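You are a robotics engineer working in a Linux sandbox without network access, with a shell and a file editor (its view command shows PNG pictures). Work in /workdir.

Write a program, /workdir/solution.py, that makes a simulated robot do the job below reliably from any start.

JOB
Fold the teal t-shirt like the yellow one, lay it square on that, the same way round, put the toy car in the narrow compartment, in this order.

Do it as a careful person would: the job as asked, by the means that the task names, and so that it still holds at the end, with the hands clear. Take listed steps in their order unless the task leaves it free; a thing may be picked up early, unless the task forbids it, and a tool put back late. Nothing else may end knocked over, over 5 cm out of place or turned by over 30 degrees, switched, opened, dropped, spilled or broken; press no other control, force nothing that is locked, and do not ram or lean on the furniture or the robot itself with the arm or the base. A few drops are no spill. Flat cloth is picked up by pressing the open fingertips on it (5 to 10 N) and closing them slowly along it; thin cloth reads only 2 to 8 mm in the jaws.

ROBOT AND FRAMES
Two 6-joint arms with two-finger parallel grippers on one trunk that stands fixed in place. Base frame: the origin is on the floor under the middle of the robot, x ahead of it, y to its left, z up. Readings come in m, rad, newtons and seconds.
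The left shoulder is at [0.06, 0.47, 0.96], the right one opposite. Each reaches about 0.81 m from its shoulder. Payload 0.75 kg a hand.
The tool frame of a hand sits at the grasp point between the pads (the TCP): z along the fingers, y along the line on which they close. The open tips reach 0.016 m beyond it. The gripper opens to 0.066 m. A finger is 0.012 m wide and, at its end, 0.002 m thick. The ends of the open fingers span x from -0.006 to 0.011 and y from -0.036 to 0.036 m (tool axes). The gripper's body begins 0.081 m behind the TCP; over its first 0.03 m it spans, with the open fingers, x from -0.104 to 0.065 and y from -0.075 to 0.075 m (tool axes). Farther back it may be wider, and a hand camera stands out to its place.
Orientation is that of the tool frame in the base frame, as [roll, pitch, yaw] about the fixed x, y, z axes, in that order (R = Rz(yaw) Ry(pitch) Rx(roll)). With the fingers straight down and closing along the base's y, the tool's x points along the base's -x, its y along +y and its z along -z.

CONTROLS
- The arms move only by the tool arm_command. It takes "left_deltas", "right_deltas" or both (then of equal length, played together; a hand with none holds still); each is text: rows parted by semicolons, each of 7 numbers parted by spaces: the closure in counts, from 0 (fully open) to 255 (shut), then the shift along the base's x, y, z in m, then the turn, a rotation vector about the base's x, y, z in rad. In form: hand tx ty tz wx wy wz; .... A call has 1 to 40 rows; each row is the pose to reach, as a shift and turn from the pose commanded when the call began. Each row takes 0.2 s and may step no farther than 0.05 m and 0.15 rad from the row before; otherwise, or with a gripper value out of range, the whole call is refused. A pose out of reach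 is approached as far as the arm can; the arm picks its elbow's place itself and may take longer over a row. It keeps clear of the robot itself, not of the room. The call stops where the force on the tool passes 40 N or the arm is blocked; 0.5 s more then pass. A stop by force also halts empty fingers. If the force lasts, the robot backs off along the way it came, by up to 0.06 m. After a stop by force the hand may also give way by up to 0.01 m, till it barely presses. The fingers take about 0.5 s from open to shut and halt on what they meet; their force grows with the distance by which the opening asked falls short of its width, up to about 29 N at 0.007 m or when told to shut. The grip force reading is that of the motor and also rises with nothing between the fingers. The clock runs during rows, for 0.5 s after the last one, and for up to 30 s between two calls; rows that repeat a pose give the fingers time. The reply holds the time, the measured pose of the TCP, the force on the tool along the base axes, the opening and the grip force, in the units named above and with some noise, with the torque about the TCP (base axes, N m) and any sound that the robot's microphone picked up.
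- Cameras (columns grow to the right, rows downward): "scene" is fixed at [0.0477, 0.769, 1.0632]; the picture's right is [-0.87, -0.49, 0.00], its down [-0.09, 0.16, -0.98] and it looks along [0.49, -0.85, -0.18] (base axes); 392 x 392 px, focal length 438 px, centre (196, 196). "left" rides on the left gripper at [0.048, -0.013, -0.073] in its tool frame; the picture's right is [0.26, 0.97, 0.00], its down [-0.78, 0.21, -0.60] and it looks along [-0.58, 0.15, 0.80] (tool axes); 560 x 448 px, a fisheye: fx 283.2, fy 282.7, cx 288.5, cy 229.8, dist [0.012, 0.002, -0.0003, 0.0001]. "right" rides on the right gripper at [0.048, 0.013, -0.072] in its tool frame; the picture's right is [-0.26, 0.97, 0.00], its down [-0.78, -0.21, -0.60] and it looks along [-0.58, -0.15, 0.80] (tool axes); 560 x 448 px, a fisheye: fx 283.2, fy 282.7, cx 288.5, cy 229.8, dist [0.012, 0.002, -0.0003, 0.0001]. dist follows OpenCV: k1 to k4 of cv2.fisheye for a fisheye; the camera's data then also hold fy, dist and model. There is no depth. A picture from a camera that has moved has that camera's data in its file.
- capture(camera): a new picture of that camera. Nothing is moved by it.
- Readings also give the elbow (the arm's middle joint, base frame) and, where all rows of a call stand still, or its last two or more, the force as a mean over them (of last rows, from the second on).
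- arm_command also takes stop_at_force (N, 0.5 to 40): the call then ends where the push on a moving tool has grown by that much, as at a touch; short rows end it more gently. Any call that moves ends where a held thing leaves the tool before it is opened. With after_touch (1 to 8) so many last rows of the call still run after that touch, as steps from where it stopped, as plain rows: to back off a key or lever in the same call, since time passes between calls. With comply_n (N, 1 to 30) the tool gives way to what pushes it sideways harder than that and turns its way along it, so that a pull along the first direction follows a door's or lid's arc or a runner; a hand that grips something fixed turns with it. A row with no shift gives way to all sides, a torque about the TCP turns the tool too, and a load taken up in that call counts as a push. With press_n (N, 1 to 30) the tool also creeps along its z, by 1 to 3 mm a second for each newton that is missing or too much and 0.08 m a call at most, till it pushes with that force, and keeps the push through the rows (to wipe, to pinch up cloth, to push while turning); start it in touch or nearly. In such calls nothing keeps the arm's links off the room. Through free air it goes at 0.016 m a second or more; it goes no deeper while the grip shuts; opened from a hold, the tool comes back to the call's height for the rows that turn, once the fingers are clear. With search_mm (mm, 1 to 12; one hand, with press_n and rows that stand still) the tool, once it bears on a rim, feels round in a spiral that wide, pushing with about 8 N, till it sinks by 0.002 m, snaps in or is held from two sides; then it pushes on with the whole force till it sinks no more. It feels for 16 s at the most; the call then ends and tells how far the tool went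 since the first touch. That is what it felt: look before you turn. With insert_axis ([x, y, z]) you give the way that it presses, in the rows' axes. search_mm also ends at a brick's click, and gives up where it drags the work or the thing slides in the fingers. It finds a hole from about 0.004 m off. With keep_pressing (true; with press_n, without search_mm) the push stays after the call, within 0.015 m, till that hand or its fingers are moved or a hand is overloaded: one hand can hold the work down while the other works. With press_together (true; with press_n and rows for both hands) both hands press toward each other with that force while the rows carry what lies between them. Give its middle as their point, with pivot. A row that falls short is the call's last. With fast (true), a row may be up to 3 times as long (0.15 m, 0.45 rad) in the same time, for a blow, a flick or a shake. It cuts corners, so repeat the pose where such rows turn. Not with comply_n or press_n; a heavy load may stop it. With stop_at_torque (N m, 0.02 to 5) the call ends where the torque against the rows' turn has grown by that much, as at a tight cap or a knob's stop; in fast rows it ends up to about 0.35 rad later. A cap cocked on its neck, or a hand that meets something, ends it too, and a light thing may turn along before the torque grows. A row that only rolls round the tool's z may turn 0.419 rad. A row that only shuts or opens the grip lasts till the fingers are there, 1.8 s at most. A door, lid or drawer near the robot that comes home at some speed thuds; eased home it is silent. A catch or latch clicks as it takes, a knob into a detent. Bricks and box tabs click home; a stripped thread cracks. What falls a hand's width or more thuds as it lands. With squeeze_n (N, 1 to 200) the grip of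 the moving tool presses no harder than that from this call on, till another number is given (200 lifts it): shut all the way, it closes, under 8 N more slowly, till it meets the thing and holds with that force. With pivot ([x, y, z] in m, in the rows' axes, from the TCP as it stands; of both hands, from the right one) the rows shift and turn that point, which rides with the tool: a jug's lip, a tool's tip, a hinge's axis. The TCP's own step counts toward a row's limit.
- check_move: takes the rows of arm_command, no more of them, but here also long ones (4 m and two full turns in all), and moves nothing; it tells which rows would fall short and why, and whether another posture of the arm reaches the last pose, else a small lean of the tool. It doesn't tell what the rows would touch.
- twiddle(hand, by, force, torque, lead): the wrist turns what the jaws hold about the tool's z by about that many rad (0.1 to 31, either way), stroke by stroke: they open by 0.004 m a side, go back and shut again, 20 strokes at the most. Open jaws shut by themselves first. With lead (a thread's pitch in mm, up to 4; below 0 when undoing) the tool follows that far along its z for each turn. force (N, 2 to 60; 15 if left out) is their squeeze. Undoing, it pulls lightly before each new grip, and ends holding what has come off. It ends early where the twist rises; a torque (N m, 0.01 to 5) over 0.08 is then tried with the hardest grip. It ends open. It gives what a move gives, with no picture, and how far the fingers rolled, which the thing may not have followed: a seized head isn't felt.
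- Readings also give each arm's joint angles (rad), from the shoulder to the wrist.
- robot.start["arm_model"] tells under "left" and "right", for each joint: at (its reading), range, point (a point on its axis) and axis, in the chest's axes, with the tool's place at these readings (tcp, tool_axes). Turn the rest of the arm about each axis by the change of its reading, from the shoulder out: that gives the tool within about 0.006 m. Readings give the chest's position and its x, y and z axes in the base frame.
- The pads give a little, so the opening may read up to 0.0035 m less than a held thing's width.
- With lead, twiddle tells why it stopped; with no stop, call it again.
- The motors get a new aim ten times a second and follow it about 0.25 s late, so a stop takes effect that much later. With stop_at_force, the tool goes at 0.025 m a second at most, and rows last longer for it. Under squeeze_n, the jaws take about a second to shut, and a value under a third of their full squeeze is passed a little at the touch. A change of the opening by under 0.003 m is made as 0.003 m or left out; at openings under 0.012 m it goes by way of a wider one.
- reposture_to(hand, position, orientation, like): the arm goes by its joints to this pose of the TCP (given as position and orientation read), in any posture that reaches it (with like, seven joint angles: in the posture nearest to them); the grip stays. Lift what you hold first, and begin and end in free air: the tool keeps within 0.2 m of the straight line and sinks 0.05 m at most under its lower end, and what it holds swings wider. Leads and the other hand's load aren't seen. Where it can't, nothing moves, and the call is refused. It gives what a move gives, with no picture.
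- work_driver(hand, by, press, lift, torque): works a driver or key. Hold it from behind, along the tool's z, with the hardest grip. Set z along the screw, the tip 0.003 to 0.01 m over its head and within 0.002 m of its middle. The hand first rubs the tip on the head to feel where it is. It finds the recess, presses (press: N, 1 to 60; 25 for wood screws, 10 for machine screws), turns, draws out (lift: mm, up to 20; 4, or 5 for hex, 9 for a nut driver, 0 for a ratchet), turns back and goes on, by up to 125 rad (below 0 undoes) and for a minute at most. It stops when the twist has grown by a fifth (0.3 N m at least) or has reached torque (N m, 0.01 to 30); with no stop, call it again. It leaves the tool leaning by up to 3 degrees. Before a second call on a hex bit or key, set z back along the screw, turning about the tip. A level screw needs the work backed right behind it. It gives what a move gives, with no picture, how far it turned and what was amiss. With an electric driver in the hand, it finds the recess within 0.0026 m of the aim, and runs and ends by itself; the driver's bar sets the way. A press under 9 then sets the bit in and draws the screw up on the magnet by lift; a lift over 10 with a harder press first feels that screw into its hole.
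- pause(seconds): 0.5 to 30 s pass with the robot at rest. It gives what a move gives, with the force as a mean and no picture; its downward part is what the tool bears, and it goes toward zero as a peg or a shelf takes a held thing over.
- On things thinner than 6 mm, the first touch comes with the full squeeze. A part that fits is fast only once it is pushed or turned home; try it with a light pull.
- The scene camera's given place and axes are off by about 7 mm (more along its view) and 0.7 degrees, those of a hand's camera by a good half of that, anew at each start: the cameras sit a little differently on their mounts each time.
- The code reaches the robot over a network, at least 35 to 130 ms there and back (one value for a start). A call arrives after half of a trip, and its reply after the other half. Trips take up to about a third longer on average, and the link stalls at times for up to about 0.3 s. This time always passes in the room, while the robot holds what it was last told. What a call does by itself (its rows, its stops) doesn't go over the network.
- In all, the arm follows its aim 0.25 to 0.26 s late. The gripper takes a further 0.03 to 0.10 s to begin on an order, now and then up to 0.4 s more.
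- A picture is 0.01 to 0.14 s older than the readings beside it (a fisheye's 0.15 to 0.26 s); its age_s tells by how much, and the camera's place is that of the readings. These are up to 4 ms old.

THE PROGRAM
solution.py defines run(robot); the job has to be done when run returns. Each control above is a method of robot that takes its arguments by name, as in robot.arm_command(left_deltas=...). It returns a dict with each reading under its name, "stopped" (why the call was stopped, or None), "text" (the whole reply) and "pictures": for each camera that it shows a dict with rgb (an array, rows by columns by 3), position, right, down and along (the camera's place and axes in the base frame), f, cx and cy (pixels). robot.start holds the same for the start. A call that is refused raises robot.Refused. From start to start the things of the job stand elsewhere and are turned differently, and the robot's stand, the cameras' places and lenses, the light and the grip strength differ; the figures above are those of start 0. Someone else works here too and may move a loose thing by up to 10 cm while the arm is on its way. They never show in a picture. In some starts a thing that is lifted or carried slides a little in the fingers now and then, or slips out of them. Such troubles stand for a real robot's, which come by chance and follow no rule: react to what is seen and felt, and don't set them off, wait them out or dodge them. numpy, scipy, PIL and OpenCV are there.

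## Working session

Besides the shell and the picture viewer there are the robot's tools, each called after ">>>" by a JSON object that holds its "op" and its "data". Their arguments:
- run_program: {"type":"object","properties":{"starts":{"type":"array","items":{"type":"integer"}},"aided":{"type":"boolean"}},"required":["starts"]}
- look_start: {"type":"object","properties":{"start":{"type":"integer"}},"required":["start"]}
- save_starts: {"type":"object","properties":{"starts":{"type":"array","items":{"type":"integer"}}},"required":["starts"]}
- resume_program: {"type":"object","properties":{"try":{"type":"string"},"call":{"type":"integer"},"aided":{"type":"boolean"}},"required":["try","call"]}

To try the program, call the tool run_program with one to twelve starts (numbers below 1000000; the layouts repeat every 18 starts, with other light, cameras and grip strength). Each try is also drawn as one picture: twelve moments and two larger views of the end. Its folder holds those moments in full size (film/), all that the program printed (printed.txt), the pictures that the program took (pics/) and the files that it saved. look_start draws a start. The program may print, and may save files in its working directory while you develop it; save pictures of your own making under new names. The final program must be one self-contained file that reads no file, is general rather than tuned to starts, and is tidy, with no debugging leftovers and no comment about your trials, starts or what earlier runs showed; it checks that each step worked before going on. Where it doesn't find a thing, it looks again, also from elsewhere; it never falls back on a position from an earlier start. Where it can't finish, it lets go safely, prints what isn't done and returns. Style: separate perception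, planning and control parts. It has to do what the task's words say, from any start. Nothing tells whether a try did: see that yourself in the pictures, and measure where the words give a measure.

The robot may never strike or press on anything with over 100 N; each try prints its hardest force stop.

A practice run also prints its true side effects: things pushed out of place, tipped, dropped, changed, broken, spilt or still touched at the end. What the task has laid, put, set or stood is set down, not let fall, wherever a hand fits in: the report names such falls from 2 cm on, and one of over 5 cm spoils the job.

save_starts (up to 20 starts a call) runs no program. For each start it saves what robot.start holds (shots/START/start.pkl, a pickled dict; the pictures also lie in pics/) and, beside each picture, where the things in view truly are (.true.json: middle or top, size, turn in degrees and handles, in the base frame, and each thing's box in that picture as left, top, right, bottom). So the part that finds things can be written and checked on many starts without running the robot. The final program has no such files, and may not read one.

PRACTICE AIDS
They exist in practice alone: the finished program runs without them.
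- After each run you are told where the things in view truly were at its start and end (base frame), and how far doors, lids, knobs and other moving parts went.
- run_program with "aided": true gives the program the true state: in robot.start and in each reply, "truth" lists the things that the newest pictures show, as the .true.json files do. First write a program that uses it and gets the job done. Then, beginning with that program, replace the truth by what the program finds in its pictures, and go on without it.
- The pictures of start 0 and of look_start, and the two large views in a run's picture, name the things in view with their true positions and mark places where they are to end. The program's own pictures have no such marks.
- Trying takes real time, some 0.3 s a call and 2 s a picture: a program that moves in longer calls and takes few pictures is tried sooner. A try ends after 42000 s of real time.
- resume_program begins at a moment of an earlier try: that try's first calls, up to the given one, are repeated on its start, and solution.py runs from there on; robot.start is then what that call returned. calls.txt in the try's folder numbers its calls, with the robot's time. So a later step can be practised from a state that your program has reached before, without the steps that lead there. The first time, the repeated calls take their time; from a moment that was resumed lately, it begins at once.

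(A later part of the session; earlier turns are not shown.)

View /workdir/runs/050_start11/film.png

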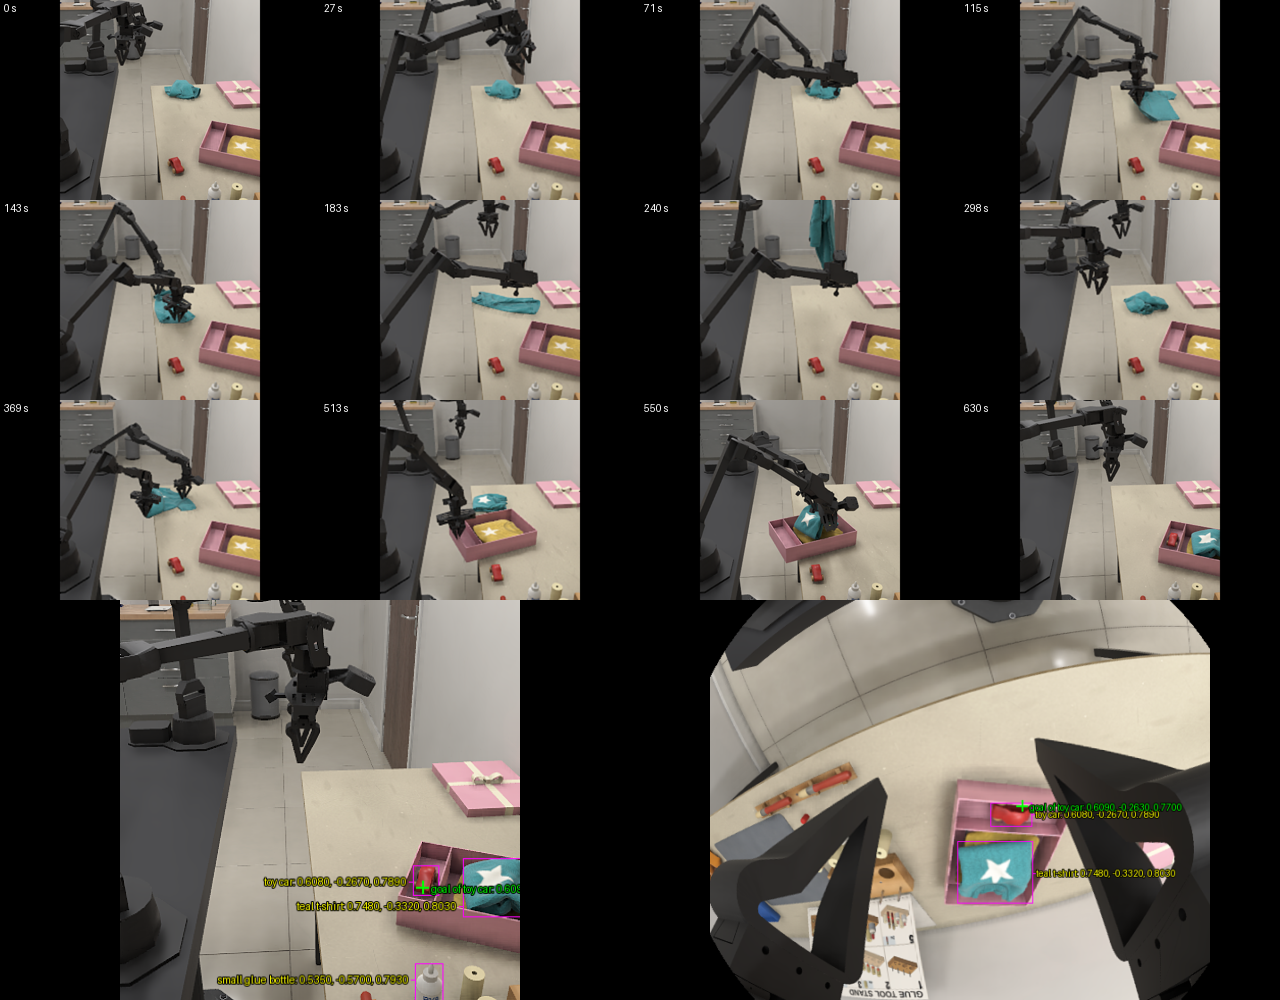

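View /workdir/runs/050_start16/film.png

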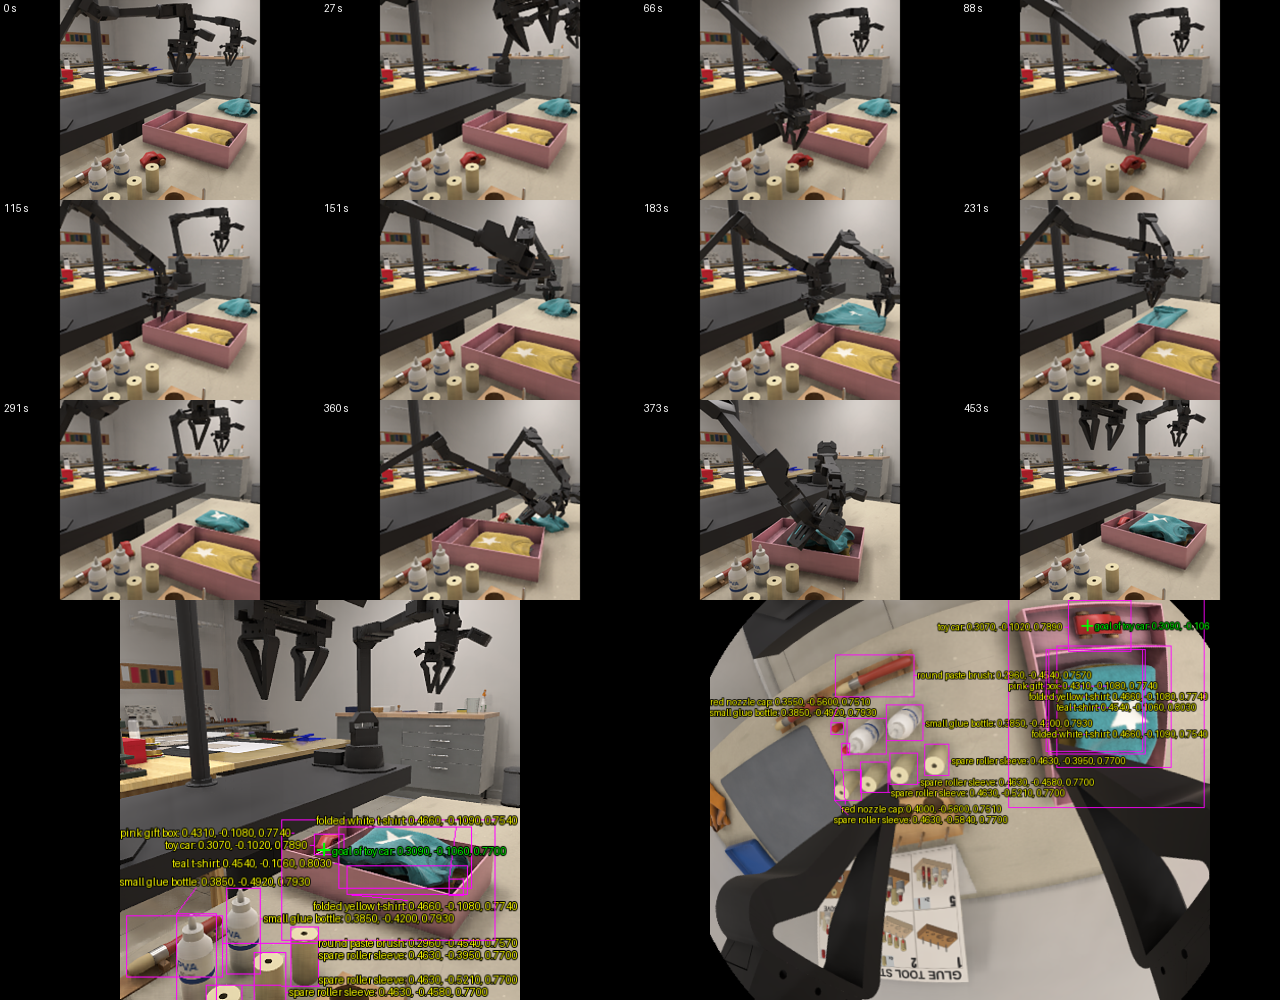

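```bash
cd /workdir; cat dev/g.sh; dev/g.sh 050 170 | grep -v calibrate | head -230
```

```text
#!/bin/bash
for r in /workdir/runs/$1*; do echo == $(basename $r); grep -E "PINCH|stopped|SHORT|NOTE" $r/log.txt | sed 's/np.float64//g; s/array//g; s/\([0-9]\.[0-9][0-9][0-9][0-9]\)[0-9]*/\1/g' | cut -c1-${2:-200}; done
== 050_start11
NOTE STEP survey after call 0 t=0.0 real=0
NOTE find_pile c=[ 0.739 -0.33 ] yaw=-27 size=[0.173 0.155]
NOTE find_car c=[ 0.442 -0.375] yaw=106 size=[0.074 0.041]
NOTE find_box c=[ 0.72  -0.316] yaw=-25 size=[0.307 0.213]
NOTE find_shirt n=16 shot=15 c=[0.566 0.296] yaw=12 size=[0.19  0.208] fill=0.74 star=None whole=True
NOTE find_compartment c=[ 0.609 -0.264] yaw=-25 size=[0.056 0.207]
NOTE STEP spread after call 34 t=32.5 real=71
NOTE find_shirt n=1 shot=16 c=[0.567 0.298] yaw=17 size=[0.19  0.219] fill=0.71 star=None whole=True
NOTE find_shirt n=2 shot=17 c=[0.566 0.297] yaw=16 size=[0.191 0.217] fill=0.71 star=None whole=True
NOTE fit_pattern [0.339 0.137] -33 fit=0.79
NOTE fit_pattern [0.699 0.543] 131 fit=0.83
NOTE corner_to_lift (([0.47 , 0.381]), 78)
NOTE SHUT {'left': (0.0028, [0.48, 0.373, 0.741])}
NOTE hanging_ends ([[0.527, 0.043, 0.913], [0.54, 0.105, 0.917]], ([0.524, 0.12 , 1.337]))
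NOTE SHUT {'right': (0.0022, [0.535, 0.044, 0.901])}
NOTE find_shirt n=1 shot=20 c=[0.498 0.223] yaw=-5 size=[0.28  0.376] fill=0.65 star=[0.4621 0.2386] whole=False
NOTE fit_pattern [0.271 0.087] -52 fit=1.00
NOTE SHUT {'left': (0.0044, [0.6, 0.202, 0.743])}
NOTE STEP fold_side after call 66 t=121.0 real=553
NOTE find_shirt n=1 shot=21 c=[0.541 0.135] yaw=-7 size=[0.311 0.386] fill=0.75 star=None whole=False
NOTE find_shirt n=2 shot=22 c=[0.541 0.135] yaw=-7 size=[0.311 0.385] fill=0.75 star=None whole=True
NOTE fit_pattern [ 0.477 -0.044] -1 fit=0.98
NOTE folded_edge [84 88 90 92 95 97 97 95 93 91 88 86 82 80 81 78]
NOTE SHUT {'left': (0.0031, [0.684, 0.227, 0.742]), 'right': (0.0012, [0.601, -0.044, 0.746])}
NOTE STEP fold_across after call 78 t=144.5 real=665
NOTE find_shirt n=1 shot=23 c=[0.476 0.139] yaw=6 size=[0.185 0.386] fill=0.77 star=None whole=True
NOTE find_shirt n=2 shot=24 c=[0.475 0.138] yaw=6 size=[0.185 0.386] fill=0.77 star=None whole=True
NOTE STEP fold_across after call 88 t=165.5 real=756
NOTE find_shirt n=1 shot=25 c=[0.555 0.157] yaw=-20 size=[0.372 0.191] fill=0.76 star=None whole=False
NOTE find_shirt n=2 shot=26 c=[0.556 0.157] yaw=-20 size=[0.372 0.191] fill=0.76 star=None whole=True
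NOTE PRINT The shirt is folded anew: its sides are not folded in
NOTE STEP spread after call 94 t=172.8 real=766
NOTE find_shirt n=1 shot=27 c=[0.563 0.154] yaw=-20 size=[0.366 0.193] fill=0.77 star=None whole=False
NOTE find_shirt n=2 shot=28 c=[0.557 0.157] yaw=-20 size=[0.379 0.193] fill=0.76 star=None whole=True
NOTE fit_pattern [ 0.632 -0.161] 20 fit=0.75
NOTE fit_pattern [ 0.304 -0.028] -62 fit=0.81
NOTE corner_to_lift (([0.429, 0.304]), 108)
NOTE SHUT {'left': (0.007, [0.43, 0.291, 0.74])}
NOTE hanging_ends ([[0.542, 0.113, 0.963]], ([0.523, 0.118, 1.335]))
NOTE SHUT {'right': (0.0, [0.551, 0.114, 0.95])}
NOTE hanging_ends ([[0.545, 0.113, 0.963]], ([0.523, 0.118, 1.335]))
NOTE SHUT {'right': (0.0, [0.554, 0.115, 0.948])}
NOTE hanging_ends ([[0.546, 0.115, 0.963]], ([0.523, 0.118, 1.335]))
NOTE SHUT {'right': (0.0, [0.554, 0.117, 0.942])}
NOTE PRINT Trouble in spread: the shirt's hanging end was not caught
NOTE STEP spread after call 136 t=254.5 real=1420
NOTE find_shirt n=1 shot=35 c=[0.546 0.1  ] yaw=-9 size=[0.24  0.174] fill=0.68 star=None whole=True
NOTE find_shirt n=2 shot=36 c=[0.547 0.099] yaw=-5 size=[0.239 0.175] fill=0.68 star=None whole=True
NOTE fit_pattern [ 0.516 -0.181] 15 fit=0.86
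NOTE fit_pattern [0.496 0.392] 170 fit=0.90
NOTE corner_to_lift (([0.441, 0.195]), 110)
NOTE SHUT {'left': (0.0038, [0.447, 0.185, 0.74])}
NOTE hanging_ends ([[0.542, 0.13, 0.994]], ([0.524, 0.119, 1.338]))
NOTE PRINT Trouble in spread: the right arm does not reach [0.55 0.13 0.99]
NOTE STEP spread after call 159 t=296.1 real=1856
NOTE find_shirt n=1 shot=39 c=[0.564 0.122] yaw=8 size=[0.22  0.193] fill=0.64 star=None whole=True
NOTE find_shirt n=2 shot=40 c=[0.564 0.121] yaw=8 size=[0.219 0.192] fill=0.64 star=None whole=True
NOTE fit_pattern [ 0.519 -0.174] 14 fit=0.83
NOTE fit_pattern [0.479 0.379] 175 fit=0.84
NOTE corner_to_lift (([0.526, 0.02 ]), 70)
NOTE PRINT Trouble in spread: the left arm does not reach [0.52 0.03 0.73]
NOTE STEP spread after call 171 t=318.4 real=1931
NOTE find_shirt n=1 shot=41 c=[0.562 0.121] yaw=7 size=[0.221 0.193] fill=0.65 star=None whole=True
NOTE find_shirt n=2 shot=42 c=[0.562 0.121] yaw=7 size=[0.222 0.193] fill=0.65 star=None whole=True
NOTE fit_pattern [ 0.521 -0.174] 14 fit=0.79
NOTE fit_pattern [0.479 0.38 ] 174 fit=0.86
NOTE corner_to_lift (([0.47 , 0.058]), 33)
NOTE SHUT {'left': (0.0048, [0.485, 0.069, 0.745])}
NOTE hanging_ends ([[0.553, 0.083, 0.949], [0.559, 0.144, 0.965]], ([0.525, 0.119, 1.337]))
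NOTE SHUT {'right': (0.0022, [0.561, 0.085, 0.935])}
NOTE find_shirt n=1 shot=45 c=[0.486 0.185] yaw=-7 size=[0.266 0.375] fill=0.57 star=[0.4474 0.2405] whole=False
NOTE fit_pattern [0.257 0.063] -46 fit=0.98
NOTE SHUT {'left': (0.0023, [0.563, 0.214, 0.742])}
NOTE STEP fold_side after call 203 t=385.2 real=2939
NOTE find_shirt n=1 shot=46 c=[0.546 0.131] yaw=-3 size=[0.3   0.377] fill=0.75 star=None whole=False
NOTE find_shirt n=2 shot=47 c=[0.545 0.131] yaw=-3 size=[0.3   0.376] fill=0.75 star=None whole=True
NOTE fit_pattern [ 0.488 -0.054] 3 fit=1.00
NOTE folded_edge [85 86 87 88 89 88 88 86 84 82 80 77 74 69 64 70]
NOTE SHUT {'left': (0.0031, [0.68, 0.231, 0.742]), 'right': (0.0, [0.603, -0.038, 0.746])}
NOTE SHUT {'right': (0.0022, [0.605, -0.042, 0.746])}
NOTE STEP fold_across after call 220 t=415.1 real=3405
NOTE find_shirt n=1 shot=48 c=[0.476 0.123] yaw=3 size=[0.155 0.38 ] fill=0.85 star=None whole=True
NOTE find_shirt n=2 shot=49 c=[0.476 0.123] yaw=3 size=[0.155 0.38 ] fill=0.85 star=None whole=True
NOTE STEP fold_across after call 230 t=436.8 real=3660
NOTE find_shirt n=1 shot=50 c=[0.554 0.145] yaw=-19 size=[0.364 0.157] fill=0.85 star=None whole=False
NOTE find_shirt n=2 shot=51 c=[0.554 0.145] yaw=-19 size=[0.363 0.158] fill=0.85 star=None whole=True
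NOTE SCOOP {'left': (0.0058, [0.479, 0.221, 0.747]), 'right': (0.0077, [0.446, 0.13, 0.747])}
NOTE STEP lay_on_pile after call 243 t=465.5 real=4149
NOTE find_box c=[ 0.722 -0.316] yaw=-26 size=[0.305 0.213]
NOTE find_pile c=[ 0.745 -0.328] yaw=-27 size=[0.177 0.16 ]
NOTE find_compartment c=[ 0.612 -0.263] yaw=-26 size=[0.058 0.207]
NOTE find_shirt n=1 shot=54 c=[0.476 0.138] yaw=-7 size=[0.186 0.155] fill=0.89 star=[0.4453 0.1457] whole=True
NOTE find_shirt n=2 shot=55 c=[0.476 0.138] yaw=-7 size=[0.185 0.155] fill=0.88 star=[0.4442 0.1443] whole=True
NOTE box_for_laying c=[ 0.45  -0.185] yaw=20 size=[0.307 0.213]
NOTE find_car c=[ 0.443 -0.372] yaw=107 size=[0.074 0.041]
NOTE parking_place c=[ 0.442 -0.412] yaw=90 size=[0.074 0.041]
NOTE find_car c=[ 0.442 -0.375] yaw=107 size=[0.074 0.041]
NOTE SHUT {'right': (0.0269, [0.44, -0.374, 0.753])}
NOTE find_car c=[ 0.441 -0.412] yaw=92 size=[0.074 0.041]
NOTE parking_place c=[ 0.442 -0.412] yaw=90 size=[0.074 0.041]
NOTE SHUT {'right': (0.0026, [0.581, -0.249, 0.781])}
NOTE STEP lay_on_pile after call 277 t=515.8 real=4235
NOTE find_box c=[ 0.449 -0.188] yaw=19 size=[0.308 0.212]
NOTE find_pile c=[ 0.476 -0.177] yaw=19 size=[0.178 0.163]
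NOTE find_compartment c=[ 0.335 -0.228] yaw=19 size=[0.059 0.207]
NOTE find_shirt n=1 shot=61 c=[0.476 0.138] yaw=-6 size=[0.187 0.154] fill=0.89 star=[0.4458 0.1463] whole=True
NOTE find_shirt n=2 shot=62 c=[0.476 0.138] yaw=-6 size=[0.186 0.154] fill=0.89 star=[0.4448 0.1448] whole=True
NOTE box_for_laying c=[ 0.449 -0.188] yaw=19 size=[0.307 0.213]
NOTE SCOOP {'left': (0.0077, [0.515, 0.184, 0.749]), 'right': (0.0067, [0.502, 0.082, 0.749])}
NOTE STEP check_pile after call 303 t=555.5 real=4912
NOTE find_box c=[ 0.45  -0.184] yaw=21 size=[0.308 0.211]
NOTE find_shirt n=1 shot=69 c=[ 0.497 -0.174] yaw=33 size=[0.181 0.165] fill=0.82 star=[ 0.4638 -0.1911] whole=True
NOTE find_shirt n=2 shot=70 c=[ 0.495 -0.174] yaw=32 size=[0.178 0.164] fill=0.82 star=[ 0.4622 -0.1907] whole=True
NOTE STEP stow_car after call 315 t=570.1 real=4938
NOTE find_box c=[ 0.45  -0.184] yaw=21 size=[0.307 0.211]
NOTE SHUT {'right': (0.0026, [0.304, -0.239, 0.784])}
NOTE find_box c=[ 0.719 -0.314] yaw=-25 size=[0.303 0.212]
NOTE find_car c=[ 0.441 -0.412] yaw=93 size=[0.074 0.041]
NOTE find_car c=[ 0.438 -0.415] yaw=92 size=[0.074 0.041]
NOTE SHUT {'right': (0.0269, [0.437, -0.415, 0.753])}
NOTE STEP stow_car after call 346 t=616.9 real=5093
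NOTE find_box c=[ 0.719 -0.315] yaw=-25 size=[0.305 0.212]
NOTE find_car c=[ 0.625 -0.27 ] yaw=65 size=[0.074 0.041]
NOTE find_car c=[ 0.614 -0.267] yaw=66 size=[0.074 0.041]
NOTE STEP tidy_up after call 355 t=626.3 real=5112
NOTE PRINT undone []
== 050_start16
NOTE STEP survey after call 0 t=0.0 real=0
NOTE find_pile c=[ 0.458 -0.104] yaw=2 size=[0.18  0.154]
NOTE find_car c=[ 0.398 -0.31 ] yaw=65 size=[0.074 0.041]
NOTE find_box c=[ 0.431 -0.104] yaw=-0 size=[0.31  0.211]
NOTE find_shirt n=16 shot=15 c=[0.459 0.354] yaw=-2 size=[0.196 0.209] fill=0.71 star=None whole=True
NOTE find_compartment c=[ 0.307 -0.104] yaw=-0 size=[0.057 0.205]
NOTE STEP spread after call 34 t=32.5 real=64
NOTE find_shirt n=1 shot=16 c=[0.461 0.349] yaw=6 size=[0.194 0.216] fill=0.72 star=None whole=True
NOTE find_shirt n=2 shot=17 c=[0.461 0.349] yaw=6 size=[0.193 0.216] fill=0.72 star=None whole=True
NOTE find_car c=[ 0.398 -0.31 ] yaw=65 size=[0.074 0.041]
NOTE parking_place c=[ 0.289 -0.308] yaw=150 size=[0.074 0.041]
NOTE find_car c=[ 0.396 -0.313] yaw=64 size=[0.074 0.041]
NOTE SHUT {'right': (0.0, [0.397, -0.313, 0.754])}
NOTE PRINT Trouble in spread: the car was not caught
NOTE STEP spread after call 53 t=74.2 real=104
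NOTE find_shirt n=1 shot=20 c=[0.461 0.35 ] yaw=6 size=[0.195 0.216] fill=0.72 star=None whole=True
NOTE find_shirt n=2 shot=21 c=[0.46 0.35] yaw=6 size=[0.194 0.216] fill=0.71 star=None whole=True
NOTE find_car c=[ 0.458 -0.297] yaw=72 size=[0.074 0.041]
NOTE parking_place c=[ 0.289 -0.308] yaw=150 size=[0.074 0.041]
NOTE find_car c=[ 0.457 -0.299] yaw=68 size=[0.074 0.041]
NOTE SHUT {'right': (0.0269, [0.455, -0.297, 0.753])}
NOTE find_car c=[ 0.285 -0.307] yaw=150 size=[0.074 0.041]
NOTE parking_place c=[ 0.285 -0.308] yaw=0 size=[0.074 0.041]
NOTE find_box c=[ 0.429 -0.102] yaw=-0 size=[0.308 0.213]
NOTE SHUT {'right': (0.0027, [0.273, -0.103, 0.785])}
NOTE find_box c=[ 0.53  -0.227] yaw=1 size=[0.307 0.213]
NOTE find_shirt n=1 shot=29 c=[0.461 0.349] yaw=6 size=[0.193 0.216] fill=0.72 star=None whole=True
NOTE find_shirt n=2 shot=30 c=[0.461 0.349] yaw=6 size=[0.193 0.216] fill=0.72 star=None whole=True
NOTE fit_pattern [0.21 0.23] -42 fit=0.78
NOTE fit_pattern [0.628 0.573] 123 fit=0.83
NOTE corner_to_lift (([0.377, 0.448]), 80)
NOTE SHUT {'left': (0.0043, [0.389, 0.435, 0.741])}
NOTE hanging_ends ([[0.434, 0.072, 0.93]], ([0.419, 0.12 , 1.338]))
NOTE SHUT {'right': (0.0013, [0.442, 0.074, 0.919])}
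NOTE find_shirt n=1 shot=33 c=[0.411 0.211] yaw=-0 size=[0.292 0.407] fill=0.64 star=[0.392  0.2234] whole=False
NOTE fit_pattern [0.202 0.072] -52 fit=1.00
NOTE SHUT {'left': (0.0036, [0.525, 0.19, 0.74])}
NOTE STEP fold_side after call 125 t=201.5 real=643
NOTE find_shirt n=1 shot=34 c=[0.422 0.133] yaw=-2 size=[0.315 0.387] fill=0.73 star=None whole=False
NOTE find_shirt n=2 shot=35 c=[0.422 0.134] yaw=-2 size=[0.314 0.387] fill=0.74 star=None whole=True
NOTE fit_pattern [ 0.358 -0.051] 1 fit=1.00
NOTE folded_edge [83 86 88 90 91 89 89 89 89 89 88 86 86 84 84 84]
NOTE SHUT {'left': (0.0018, [0.557, 0.232, 0.74]), 'right': (0.0, [0.483, -0.043, 0.742])}
NOTE SHUT {'right': (0.0053, [0.479, -0.04, 0.741])}
NOTE STEP fold_across after call 142 t=231.1 real=853
NOTE find_shirt n=1 shot=36 c=[0.347 0.119] yaw=-1 size=[0.153 0.385] fill=0.85 star=None whole=False
NOTE find_shirt n=2 shot=37 c=[0.346 0.12 ] yaw=-1 size=[0.155 0.385] fill=0.85 star=None whole=True
NOTE STEP fold_across after call 152 t=252.4 real=949
NOTE find_shirt n=1 shot=38 c=[0.448 0.142] yaw=-14 size=[0.378 0.156] fill=0.84 star=None whole=True
NOTE find_shirt n=2 shot=39 c=[0.448 0.142] yaw=-14 size=[0.377 0.157] fill=0.84 star=None whole=True
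NOTE SCOOP {'left': (0.0038, [0.358, 0.215, 0.746]), 'right': (0.0078, [0.335, 0.117, 0.748])}
NOTE STEP lay_on_pile after call 165 t=284.4 real=1341
NOTE find_box c=[ 0.53  -0.227] yaw=1 size=[0.308 0.213]
NOTE find_pile c=[ 0.558 -0.226] yaw=0 size=[0.18  0.163]
NOTE find_compartment c=[ 0.408 -0.23 ] yaw=1 size=[0.059 0.205]
NOTE find_shirt n=1 shot=42 c=[0.459 0.108] yaw=-9 size=[0.19  0.159] fill=0.84 star=[0.4466 0.1289] whole=True
NOTE find_shirt n=2 shot=43 c=[0.459 0.108] yaw=-9 size=[0.19  0.159] fill=0.84 star=[0.4471 0.1283] whole=True
NOTE box_for_laying c=[ 0.405 -0.215] yaw=15 size=[0.31  0.211]
NOTE find_car c=[ 0.285 -0.306] yaw=150 size=[0.074 0.041]
NOTE parking_place c=[0.293 0.064] yaw=90 size=[0.074 0.041]
NOTE find_car c=[ 0.284 -0.306] yaw=150 size=[0.074 0.041]
NOTE SHUT {'right': (0.027, [0.284, -0.306, 0.755])}
NOTE find_car c=[0.298 0.063] yaw=90 size=[0.074 0.041]
NOTE parking_place c=[0.293 0.064] yaw=90 size=[0.074 0.041]
NOTE SHUT {'right': (0.0027, [0.376, -0.231, 0.784])}
NOTE STEP lay_on_pile after call 199 t=337.4 real=1433
NOTE find_box c=[ 0.405 -0.218] yaw=15 size=[0.309 0.213]
NOTE find_pile c=[ 0.433 -0.209] yaw=14 size=[0.18  0.162]
NOTE find_compartment c=[ 0.287 -0.248] yaw=15 size=[0.061 0.205]
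NOTE find_shirt n=1 shot=49 c=[0.459 0.108] yaw=-9 size=[0.19 0.16] fill=0.84 star=[0.4433 0.1303] whole=True
NOTE find_shirt n=2 shot=50 c=[0.458 0.109] yaw=-11 size=[0.19 0.16] fill=0.84 star=[0.4426 0.1301] whole=True
NOTE box_for_laying c=[ 0.405 -0.218] yaw=15 size=[0.31  0.211]
NOTE SCOOP {'left': (0.008, [0.502, 0.154, 0.746]), 'right': (0.009, [0.481, 0.056, 0.748])}
NOTE STEP check_pile after call 225 t=377.1 real=1942
NOTE find_box c=[ 0.406 -0.212] yaw=16 size=[0.308 0.213]
NOTE find_shirt n=1 shot=57 c=[ 0.432 -0.204] yaw=14 size=[0.181 0.157] fill=0.88 star=[ 0.4112 -0.1922] whole=True
NOTE find_shirt n=2 shot=58 c=[ 0.433 -0.204] yaw=14 size=[0.181 0.158] fill=0.88 star=[ 0.4112 -0.1921] whole=True
NOTE STEP stow_car after call 237 t=391.9 real=1965
NOTE find_box c=[ 0.406 -0.212] yaw=16 size=[0.308 0.213]
NOTE SHUT {'right': (0.0027, [0.255, -0.255, 0.787])}
NOTE find_box c=[ 0.429 -0.107] yaw=-1 size=[0.308 0.212]
NOTE find_car c=[0.298 0.063] yaw=90 size=[0.074 0.041]
NOTE find_car c=[0.298 0.068] yaw=91 size=[0.074 0.041]
NOTE SHUT {'left': (0.027, [0.296, 0.067, 0.754])}
NOTE STEP stow_car after call 268 t=438.4 real=2070
NOTE find_box c=[ 0.426 -0.107] yaw=-1 size=[0.307 0.212]
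NOTE find_car c=[ 0.311 -0.101] yaw=87 size=[0.074 0.041]
NOTE find_car c=[ 0.303 -0.098] yaw=87 size=[0.074 0.041]
NOTE STEP tidy_up after call 277 t=450.3 real=2090
NOTE PRINT undone []
```

```bash
cd /workdir; cat dev/pick.py; grep -E "shot (5[0-9]|6[0-9]|7[0-9]) " runs/050_start11/log.txt | cut -c1-200 | tail -22
```

```text
"""python3 dev/pick.py cols N  RUN_startS:id:t[cx,cy,half,z] | RUN:id:c[x0,y0,size] | RUN:id:r"""
from tv import *
N=int(sys.argv[2]); ims=[]; lab=[]; C={}
for s in sys.argv[3:]:
    run,i,k=s.split(':'); p=runpath(run)
    if p not in C: C[p]=pickle.load(open(p+'/log.pkl','rb'))
    if int(i)>=len(C[p]): continue
    r=C[p][int(i)]; a=eval(k[1:] or '0')
    if k[0]=='t': im=topview(r,grid(a[0]-a[2],a[0]+a[2],a[1]-a[2],a[1]+a[2],2*a[2]/N,a[3]))
    else:
        a=a or ([0,0,392] if r['side']=='scene' else [56,0,448]); im=cv2.resize(bgr(r['pic']['rgb'])[a[1]:a[1]+a[2],a[0]:a[0]+a[2]],(N,N),interpolation=cv2.INTER_CUBIC)
    ims.append(im[:N,:N]); lab.append(f'{run}:{i}')
montage(ims,int(sys.argv[1]),'/workdir/dev/t.png',1,lab)
  shot 58 right [[0.538, 0.185, 0.756], [0.55, 0.11, 0.751], [0.509, 0.18, 0.77], [0.449, 0.105, 0.748]] [0.536, 0.122, 0.75] 0.789
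  shot 59 right [[0.538, 0.185, 0.756], [0.55, 0.11, 0.751], [0.509, 0.18, 0.77], [0.449, 0.105, 0.748]] [0.536, 0.122, 0.75] 0.789
  shot 60 right [[0.538, 0.185, 0.756], [0.55, 0.11, 0.751], [0.509, 0.18, 0.77], [0.449, 0.105, 0.748]] [0.536, 0.122, 0.75] 0.789
  shot 61 left [[0.538, 0.185, 0.756], [0.55, 0.11, 0.751], [0.509, 0.18, 0.77], [0.449, 0.105, 0.748]] [0.536, 0.122, 0.75] 0.789
  shot 62 left [[0.538, 0.185, 0.756], [0.55, 0.11, 0.751], [0.509, 0.18, 0.77], [0.449, 0.105, 0.748]] [0.536, 0.122, 0.75] 0.789
  shot 63 scene [[0.504, 0.179, 0.938], [0.51, 0.112, 0.903], [0.474, 0.186, 0.94], [0.418, 0.109, 0.919]] [0.505, 0.135, 0.907] 0.97
  shot 64 scene [[0.451, -0.134, 0.889], [0.491, -0.191, 0.861], [0.42, -0.141, 0.891], [0.411, -0.236, 0.874]] [0.473, -0.172, 0.86] 0.927
  shot 65 scene [[0.495, -0.12, 0.853], [0.533, -0.176, 0.819], [0.464, -0.127, 0.855], [0.452, -0.221, 0.833]] [0.517, -0.157, 0.822] 0.885
  shot 66 scene [[0.515, -0.106, 0.805], [0.557, -0.168, 0.794], [0.486, -0.12, 0.81], [0.473, -0.213, 0.794]] [0.539, -0.148, 0.79] 0.843
  shot 67 right [[0.512, -0.097, 0.797], [0.561, -0.162, 0.795], [0.487, -0.114, 0.81], [0.474, -0.21, 0.796]] [0.54, -0.143, 0.79] 0.839
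  shot 68 right [[0.512, -0.097, 0.797], [0.561, -0.162, 0.795], [0.487, -0.114, 0.81], [0.474, -0.21, 0.796]] [0.54, -0.143, 0.79] 0.839
  shot 69 right [[0.512, -0.097, 0.797], [0.561, -0.162, 0.795], [0.487, -0.114, 0.81], [0.474, -0.21, 0.796]] [0.54, -0.143, 0.79] 0.839
  shot 70 right [[0.512, -0.097, 0.797], [0.561, -0.162, 0.795], [0.487, -0.114, 0.81], [0.474, -0.21, 0.796]] [0.54, -0.143, 0.79] 0.839
  shot 71 right [[0.512, -0.097, 0.797], [0.561, -0.162, 0.795], [0.487, -0.114, 0.81], [0.474, -0.21, 0.796]] [0.54, -0.143, 0.79] 0.839
  shot 72 right [[0.512, -0.097, 0.797], [0.561, -0.162, 0.795], [0.487, -0.114, 0.81], [0.474, -0.21, 0.796]] [0.54, -0.143, 0.79] 0.839
  shot 73 right [[0.826, -0.301, 0.797], [0.813, -0.381, 0.795], [0.796, -0.295, 0.81], [0.719, -0.352, 0.796]] [0.812, -0.353, 0.79] 0.838
  shot 74 right [[0.826, -0.301, 0.797], [0.813, -0.381, 0.795], [0.796, -0.295, 0.81], [0.719, -0.352, 0.796]] [0.812, -0.353, 0.79] 0.838
  shot 75 right [[0.826, -0.301, 0.797], [0.813, -0.381, 0.795], [0.796, -0.295, 0.81], [0.719, -0.352, 0.796]] [0.812, -0.353, 0.79] 0.838
  shot 76 right [[0.826, -0.301, 0.797], [0.813, -0.381, 0.795], [0.796, -0.295, 0.81], [0.719, -0.352, 0.796]] [0.812, -0.353, 0.79] 0.838
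  shot 77 right [[0.826, -0.301, 0.797], [0.813, -0.381, 0.795], [0.796, -0.295, 0.81], [0.719, -0.352, 0.796]] [0.812, -0.353, 0.79] 0.838
  shot 78 right [[0.826, -0.301, 0.797], [0.813, -0.381, 0.795], [0.796, -0.295, 0.81], [0.719, -0.352, 0.796]] [0.812, -0.353, 0.79] 0.838
  shot 79 right [[0.826, -0.301, 0.797], [0.813, -0.381, 0.795], [0.796, -0.295, 0.81], [0.719, -0.352, 0.796]] [0.812, -0.353, 0.79] 0.838
```

```bash
cd /workdir; grep -E "shot (3[4-9]|4[0-9]|5[0-9]) " runs/050_start16/log.txt | cut -c1-200 | awk 'NR%2==1' ; python3 dev/pick.py 4 400 '050_start11:48:t[0.476,0.123,0.22,0.748]' '050_start11:51:t[0.55,0.145,0.22,0.748]' '050_start11:55:t[0.476,0.138,0.15,0.758]' '050_start11:70:t[0.48,-0.175,0.15,0.80]' '050_start16:37:t[0.35,0.12,0.22,0.748]' '050_start16:39:t[0.448,0.142,0.22,0.748]' '050_start16:43:t[0.459,0.108,0.15,0.758]' '050_start16:58:t[0.432,-0.204,0.15,0.80]'
```

```text
  shot 34 left [[0.488, -0.059, 0.742], [0.343, -0.038, 0.749], [0.378, 0.24, 0.747], [0.582, 0.236, 0.746]] [0.371, 0.316, 0.742] 0.773
  shot 36 left [[0.402, -0.044, 0.751], [0.369, -0.052, 0.75], [0.388, 0.226, 0.747], [0.285, 0.218, 0.771]] [0.377, 0.302, 0.742] 0.78
  shot 38 left [[0.616, 0.162, 0.751], [0.62, 0.131, 0.748], [0.359, 0.204, 0.747], [0.343, 0.101, 0.771]] [0.283, 0.211, 0.742] 0.78
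  shot 40 right [[0.499, 0.16, 0.75], [0.508, 0.132, 0.745], [0.492, 0.147, 0.766], [0.473, 0.035, 0.742]] [0.551, 0.123, 0.767] 0.79
  shot 42 left [[0.499, 0.16, 0.75], [0.508, 0.132, 0.745], [0.492, 0.147, 0.766], [0.473, 0.035, 0.742]] [0.551, 0.123, 0.767] 0.79
  shot 44 right [[0.499, 0.16, 0.75], [0.508, 0.132, 0.745], [0.492, 0.147, 0.766], [0.473, 0.035, 0.742]] [0.551, 0.123, 0.767] 0.79
  shot 46 left [[0.499, 0.16, 0.75], [0.508, 0.132, 0.745], [0.492, 0.147, 0.766], [0.473, 0.035, 0.742]] [0.551, 0.123, 0.767] 0.79
  shot 48 right [[0.499, 0.16, 0.75], [0.508, 0.132, 0.745], [0.492, 0.147, 0.766], [0.473, 0.035, 0.742]] [0.551, 0.123, 0.767] 0.79
  shot 50 left [[0.499, 0.16, 0.75], [0.508, 0.132, 0.745], [0.492, 0.147, 0.766], [0.473, 0.035, 0.742]] [0.551, 0.123, 0.767] 0.79
  shot 52 scene [[0.386, -0.17, 0.883], [0.405, -0.195, 0.872], [0.381, -0.188, 0.886], [0.404, -0.264, 0.892]] [0.441, -0.195, 0.875] 0.924
  shot 54 scene [[0.453, -0.154, 0.797], [0.468, -0.179, 0.79], [0.449, -0.172, 0.802], [0.469, -0.246, 0.806]] [0.509, -0.176, 0.795] 0.841
  shot 56 right [[0.453, -0.145, 0.795], [0.468, -0.171, 0.791], [0.448, -0.164, 0.807], [0.464, -0.25, 0.794]] [0.511, -0.166, 0.792] 0.836
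  shot 58 right [[0.453, -0.145, 0.795], [0.468, -0.171, 0.791], [0.448, -0.164, 0.807], [0.464, -0.25, 0.794]] [0.511, -0.166, 0.792] 0.836
```

View /workdir/dev/t.png

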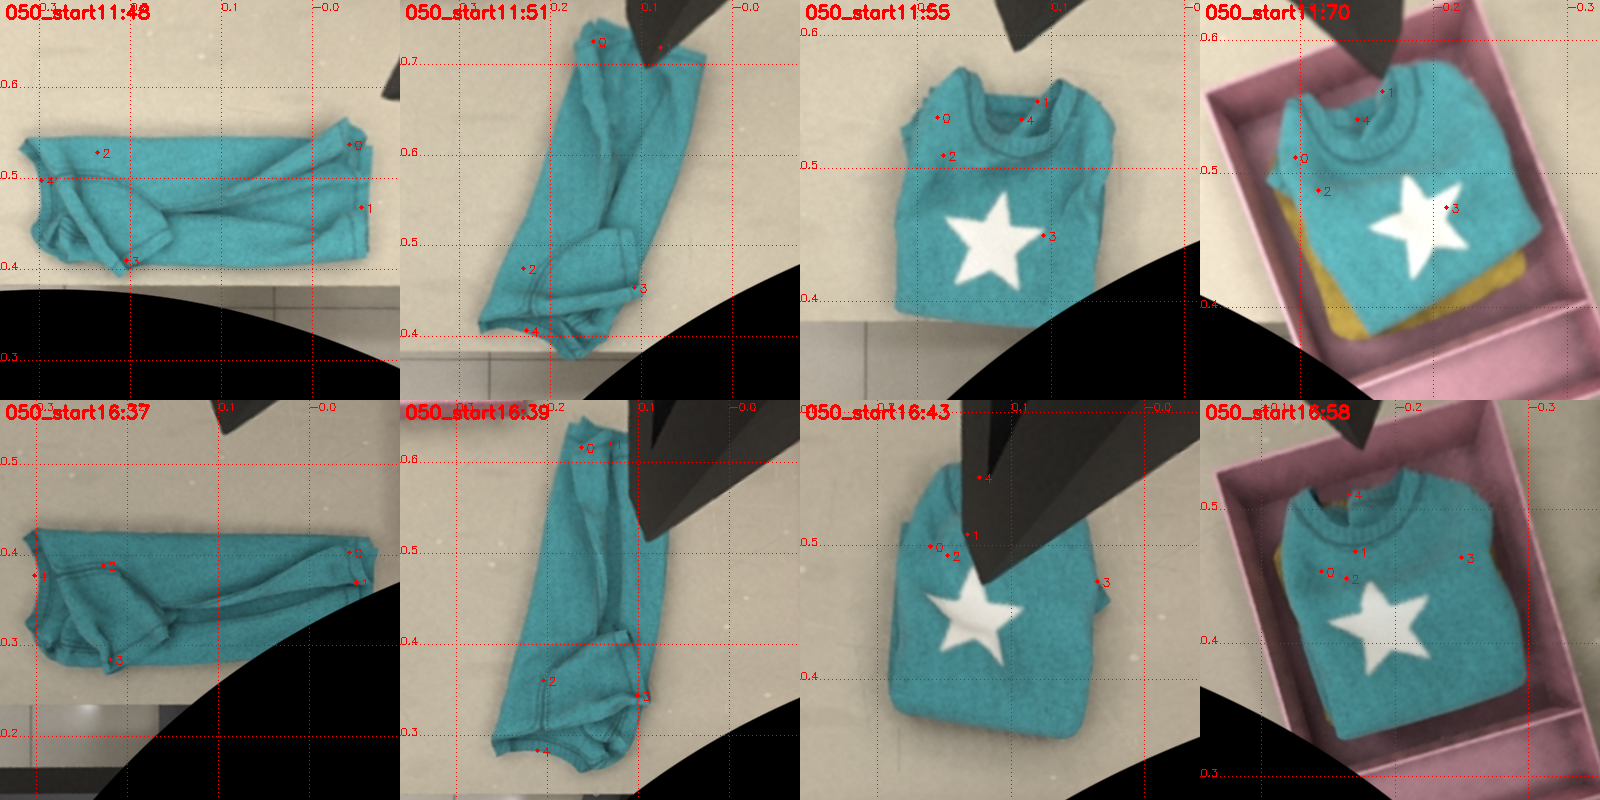

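```bash
cd /workdir; for r in 046 047 048 049; do dev/g.sh $r 150 | grep -E "==|folded_edge|find_shirt n=2|STEP (fold|lay|check)" | awk '/==/{print;on=0;next} /STEP fold_side/{on=1} on{print}' | cut -c6-140; done | head -90; python3 dev/pick.py 4 400 '050_start11:22:t[0.54,0.135,0.22,0.748]' '050_start11:24:t[0.476,0.135,0.22,0.748]' '050_start11:26:t[0.55,0.145,0.22,0.748]' '050_start11:47:t[0.54,0.135,0.22,0.748]' '050_start16:35:t[0.42,0.135,0.22,0.748]' 050_start11:63:c 050_start11:64:c 050_start11:65:c
```

```text
6_start0
7_start0
STEP fold_side after call 80 t=150.6 real=637
find_shirt n=2 shot=24 c=[0.479 0.124] yaw=-8 size=[0.313 0.383] fill=0.72 star=None whole=False
folded_edge [64 69 72 74 76 78 79 80 81 82 83 82 82 82 82 80]
STEP fold_across after call 101 t=189.0 real=805
find_shirt n=2 shot=29 c=[0.419 0.122] yaw=-3 size=[0.161 0.383] fill=0.89 star=None whole=False
STEP fold_across after call 120 t=219.9 real=919
find_shirt n=2 shot=34 c=[0.554 0.135] yaw=-10 size=[0.381 0.163] fill=0.88 star=None whole=True
STEP lay_on_pile after call 133 t=248.4 real=1081
find_shirt n=2 shot=36 c=[0.463 0.156] yaw=-7 size=[0.175 0.202] fill=0.86 star=[0.4419 0.1561] whole=True
7_start3
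STEP fold_side after call 80 t=149.3 real=632
find_shirt n=2 shot=24 c=[0.418 0.124] yaw=-8 size=[0.314 0.382] fill=0.73 star=None whole=True
folded_edge [72 76 79 81 84 85 87 86 87 89 88 89 88 86 85 85]
STEP fold_side after call 103 t=194.1 real=904
find_shirt n=2 shot=26 c=[0.426 0.108] yaw=-39 size=[0.246 0.162] fill=0.71 star=None whole=True
folded_edge [0 0 0 0 0 0 0 0 0 0 0 0 0 0 0 0]
8_start0
STEP fold_side after call 80 t=148.6 real=679
find_shirt n=2 shot=24 c=[0.482 0.136] yaw=-4 size=[0.291 0.386] fill=0.78 star=None whole=True
folded_edge [84 88 90 93 93 91 90 89 87 85 83 79 77 73 71 70]
STEP fold_across after call 92 t=171.1 real=852
find_shirt n=2 shot=26 c=[0.419 0.133] yaw=2 size=[0.163 0.381] fill=0.91 star=None whole=False
STEP fold_across after call 111 t=202.3 real=986
find_shirt n=2 shot=31 c=[0.561 0.135] yaw=-10 size=[0.39  0.165] fill=0.88 star=None whole=True
STEP lay_on_pile after call 131 t=233.1 real=1229
find_shirt n=2 shot=37 c=[0.466 0.129] yaw=-0 size=[0.2   0.188] fill=0.86 star=[0.4409 0.1315] whole=False
8_start3
9_start11
STEP fold_side after call 66 t=117.8 real=530
find_shirt n=2 shot=22 c=[0.524 0.125] yaw=-7 size=[0.28  0.365] fill=0.84 star=None whole=True
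folded_edge [98 95 99 99 98 97 95 92 90 86 83 80 77 75 73 70]
STEP fold_side after call 94 t=159.0 real=721
9_start16
STEP fold_side after call 106 t=169.3 real=584
find_shirt n=2 shot=31 c=[0.424 0.127] yaw=-5 size=[0.319 0.385] fill=0.74 star=None whole=True
folded_edge [84 89 93 93 93 96 96 96 96 96 95 94 93 93 90 87]
STEP fold_across after call 118 t=192.2 real=680
find_shirt n=2 shot=33 c=[0.355 0.124] yaw=-0 size=[0.162 0.384] fill=0.90 star=None whole=True
STEP fold_across after call 128 t=213.2 real=751
find_shirt n=2 shot=35 c=[0.446 0.128] yaw=-17 size=[0.385 0.162] fill=0.89 star=None whole=True
STEP lay_on_pile after call 146 t=242.4 real=950
find_shirt n=2 shot=41 c=[0.46  0.114] yaw=4 size=[0.189 0.194] fill=0.86 star=[0.4423 0.1203] whole=True
STEP lay_on_pile after call 195 t=320.0 real=1061
find_shirt n=2 shot=50 c=[0.462 0.115] yaw=4 size=[0.189 0.194] fill=0.85 star=[0.4406 0.1213] whole=True
STEP lay_on_pile after call 244 t=391.2 real=1160
find_shirt n=2 shot=59 c=[0.461 0.115] yaw=3 size=[0.188 0.195] fill=0.85 star=[0.4405 0.1212] whole=True
STEP lay_on_pile after call 277 t=438.4 real=1253
find_shirt n=2 shot=66 c=[0.462 0.115] yaw=3 size=[0.189 0.196] fill=0.85 star=[0.4406 0.1224] whole=True
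STEP lay_on_pile after call 310 t=485.4 real=1323
```

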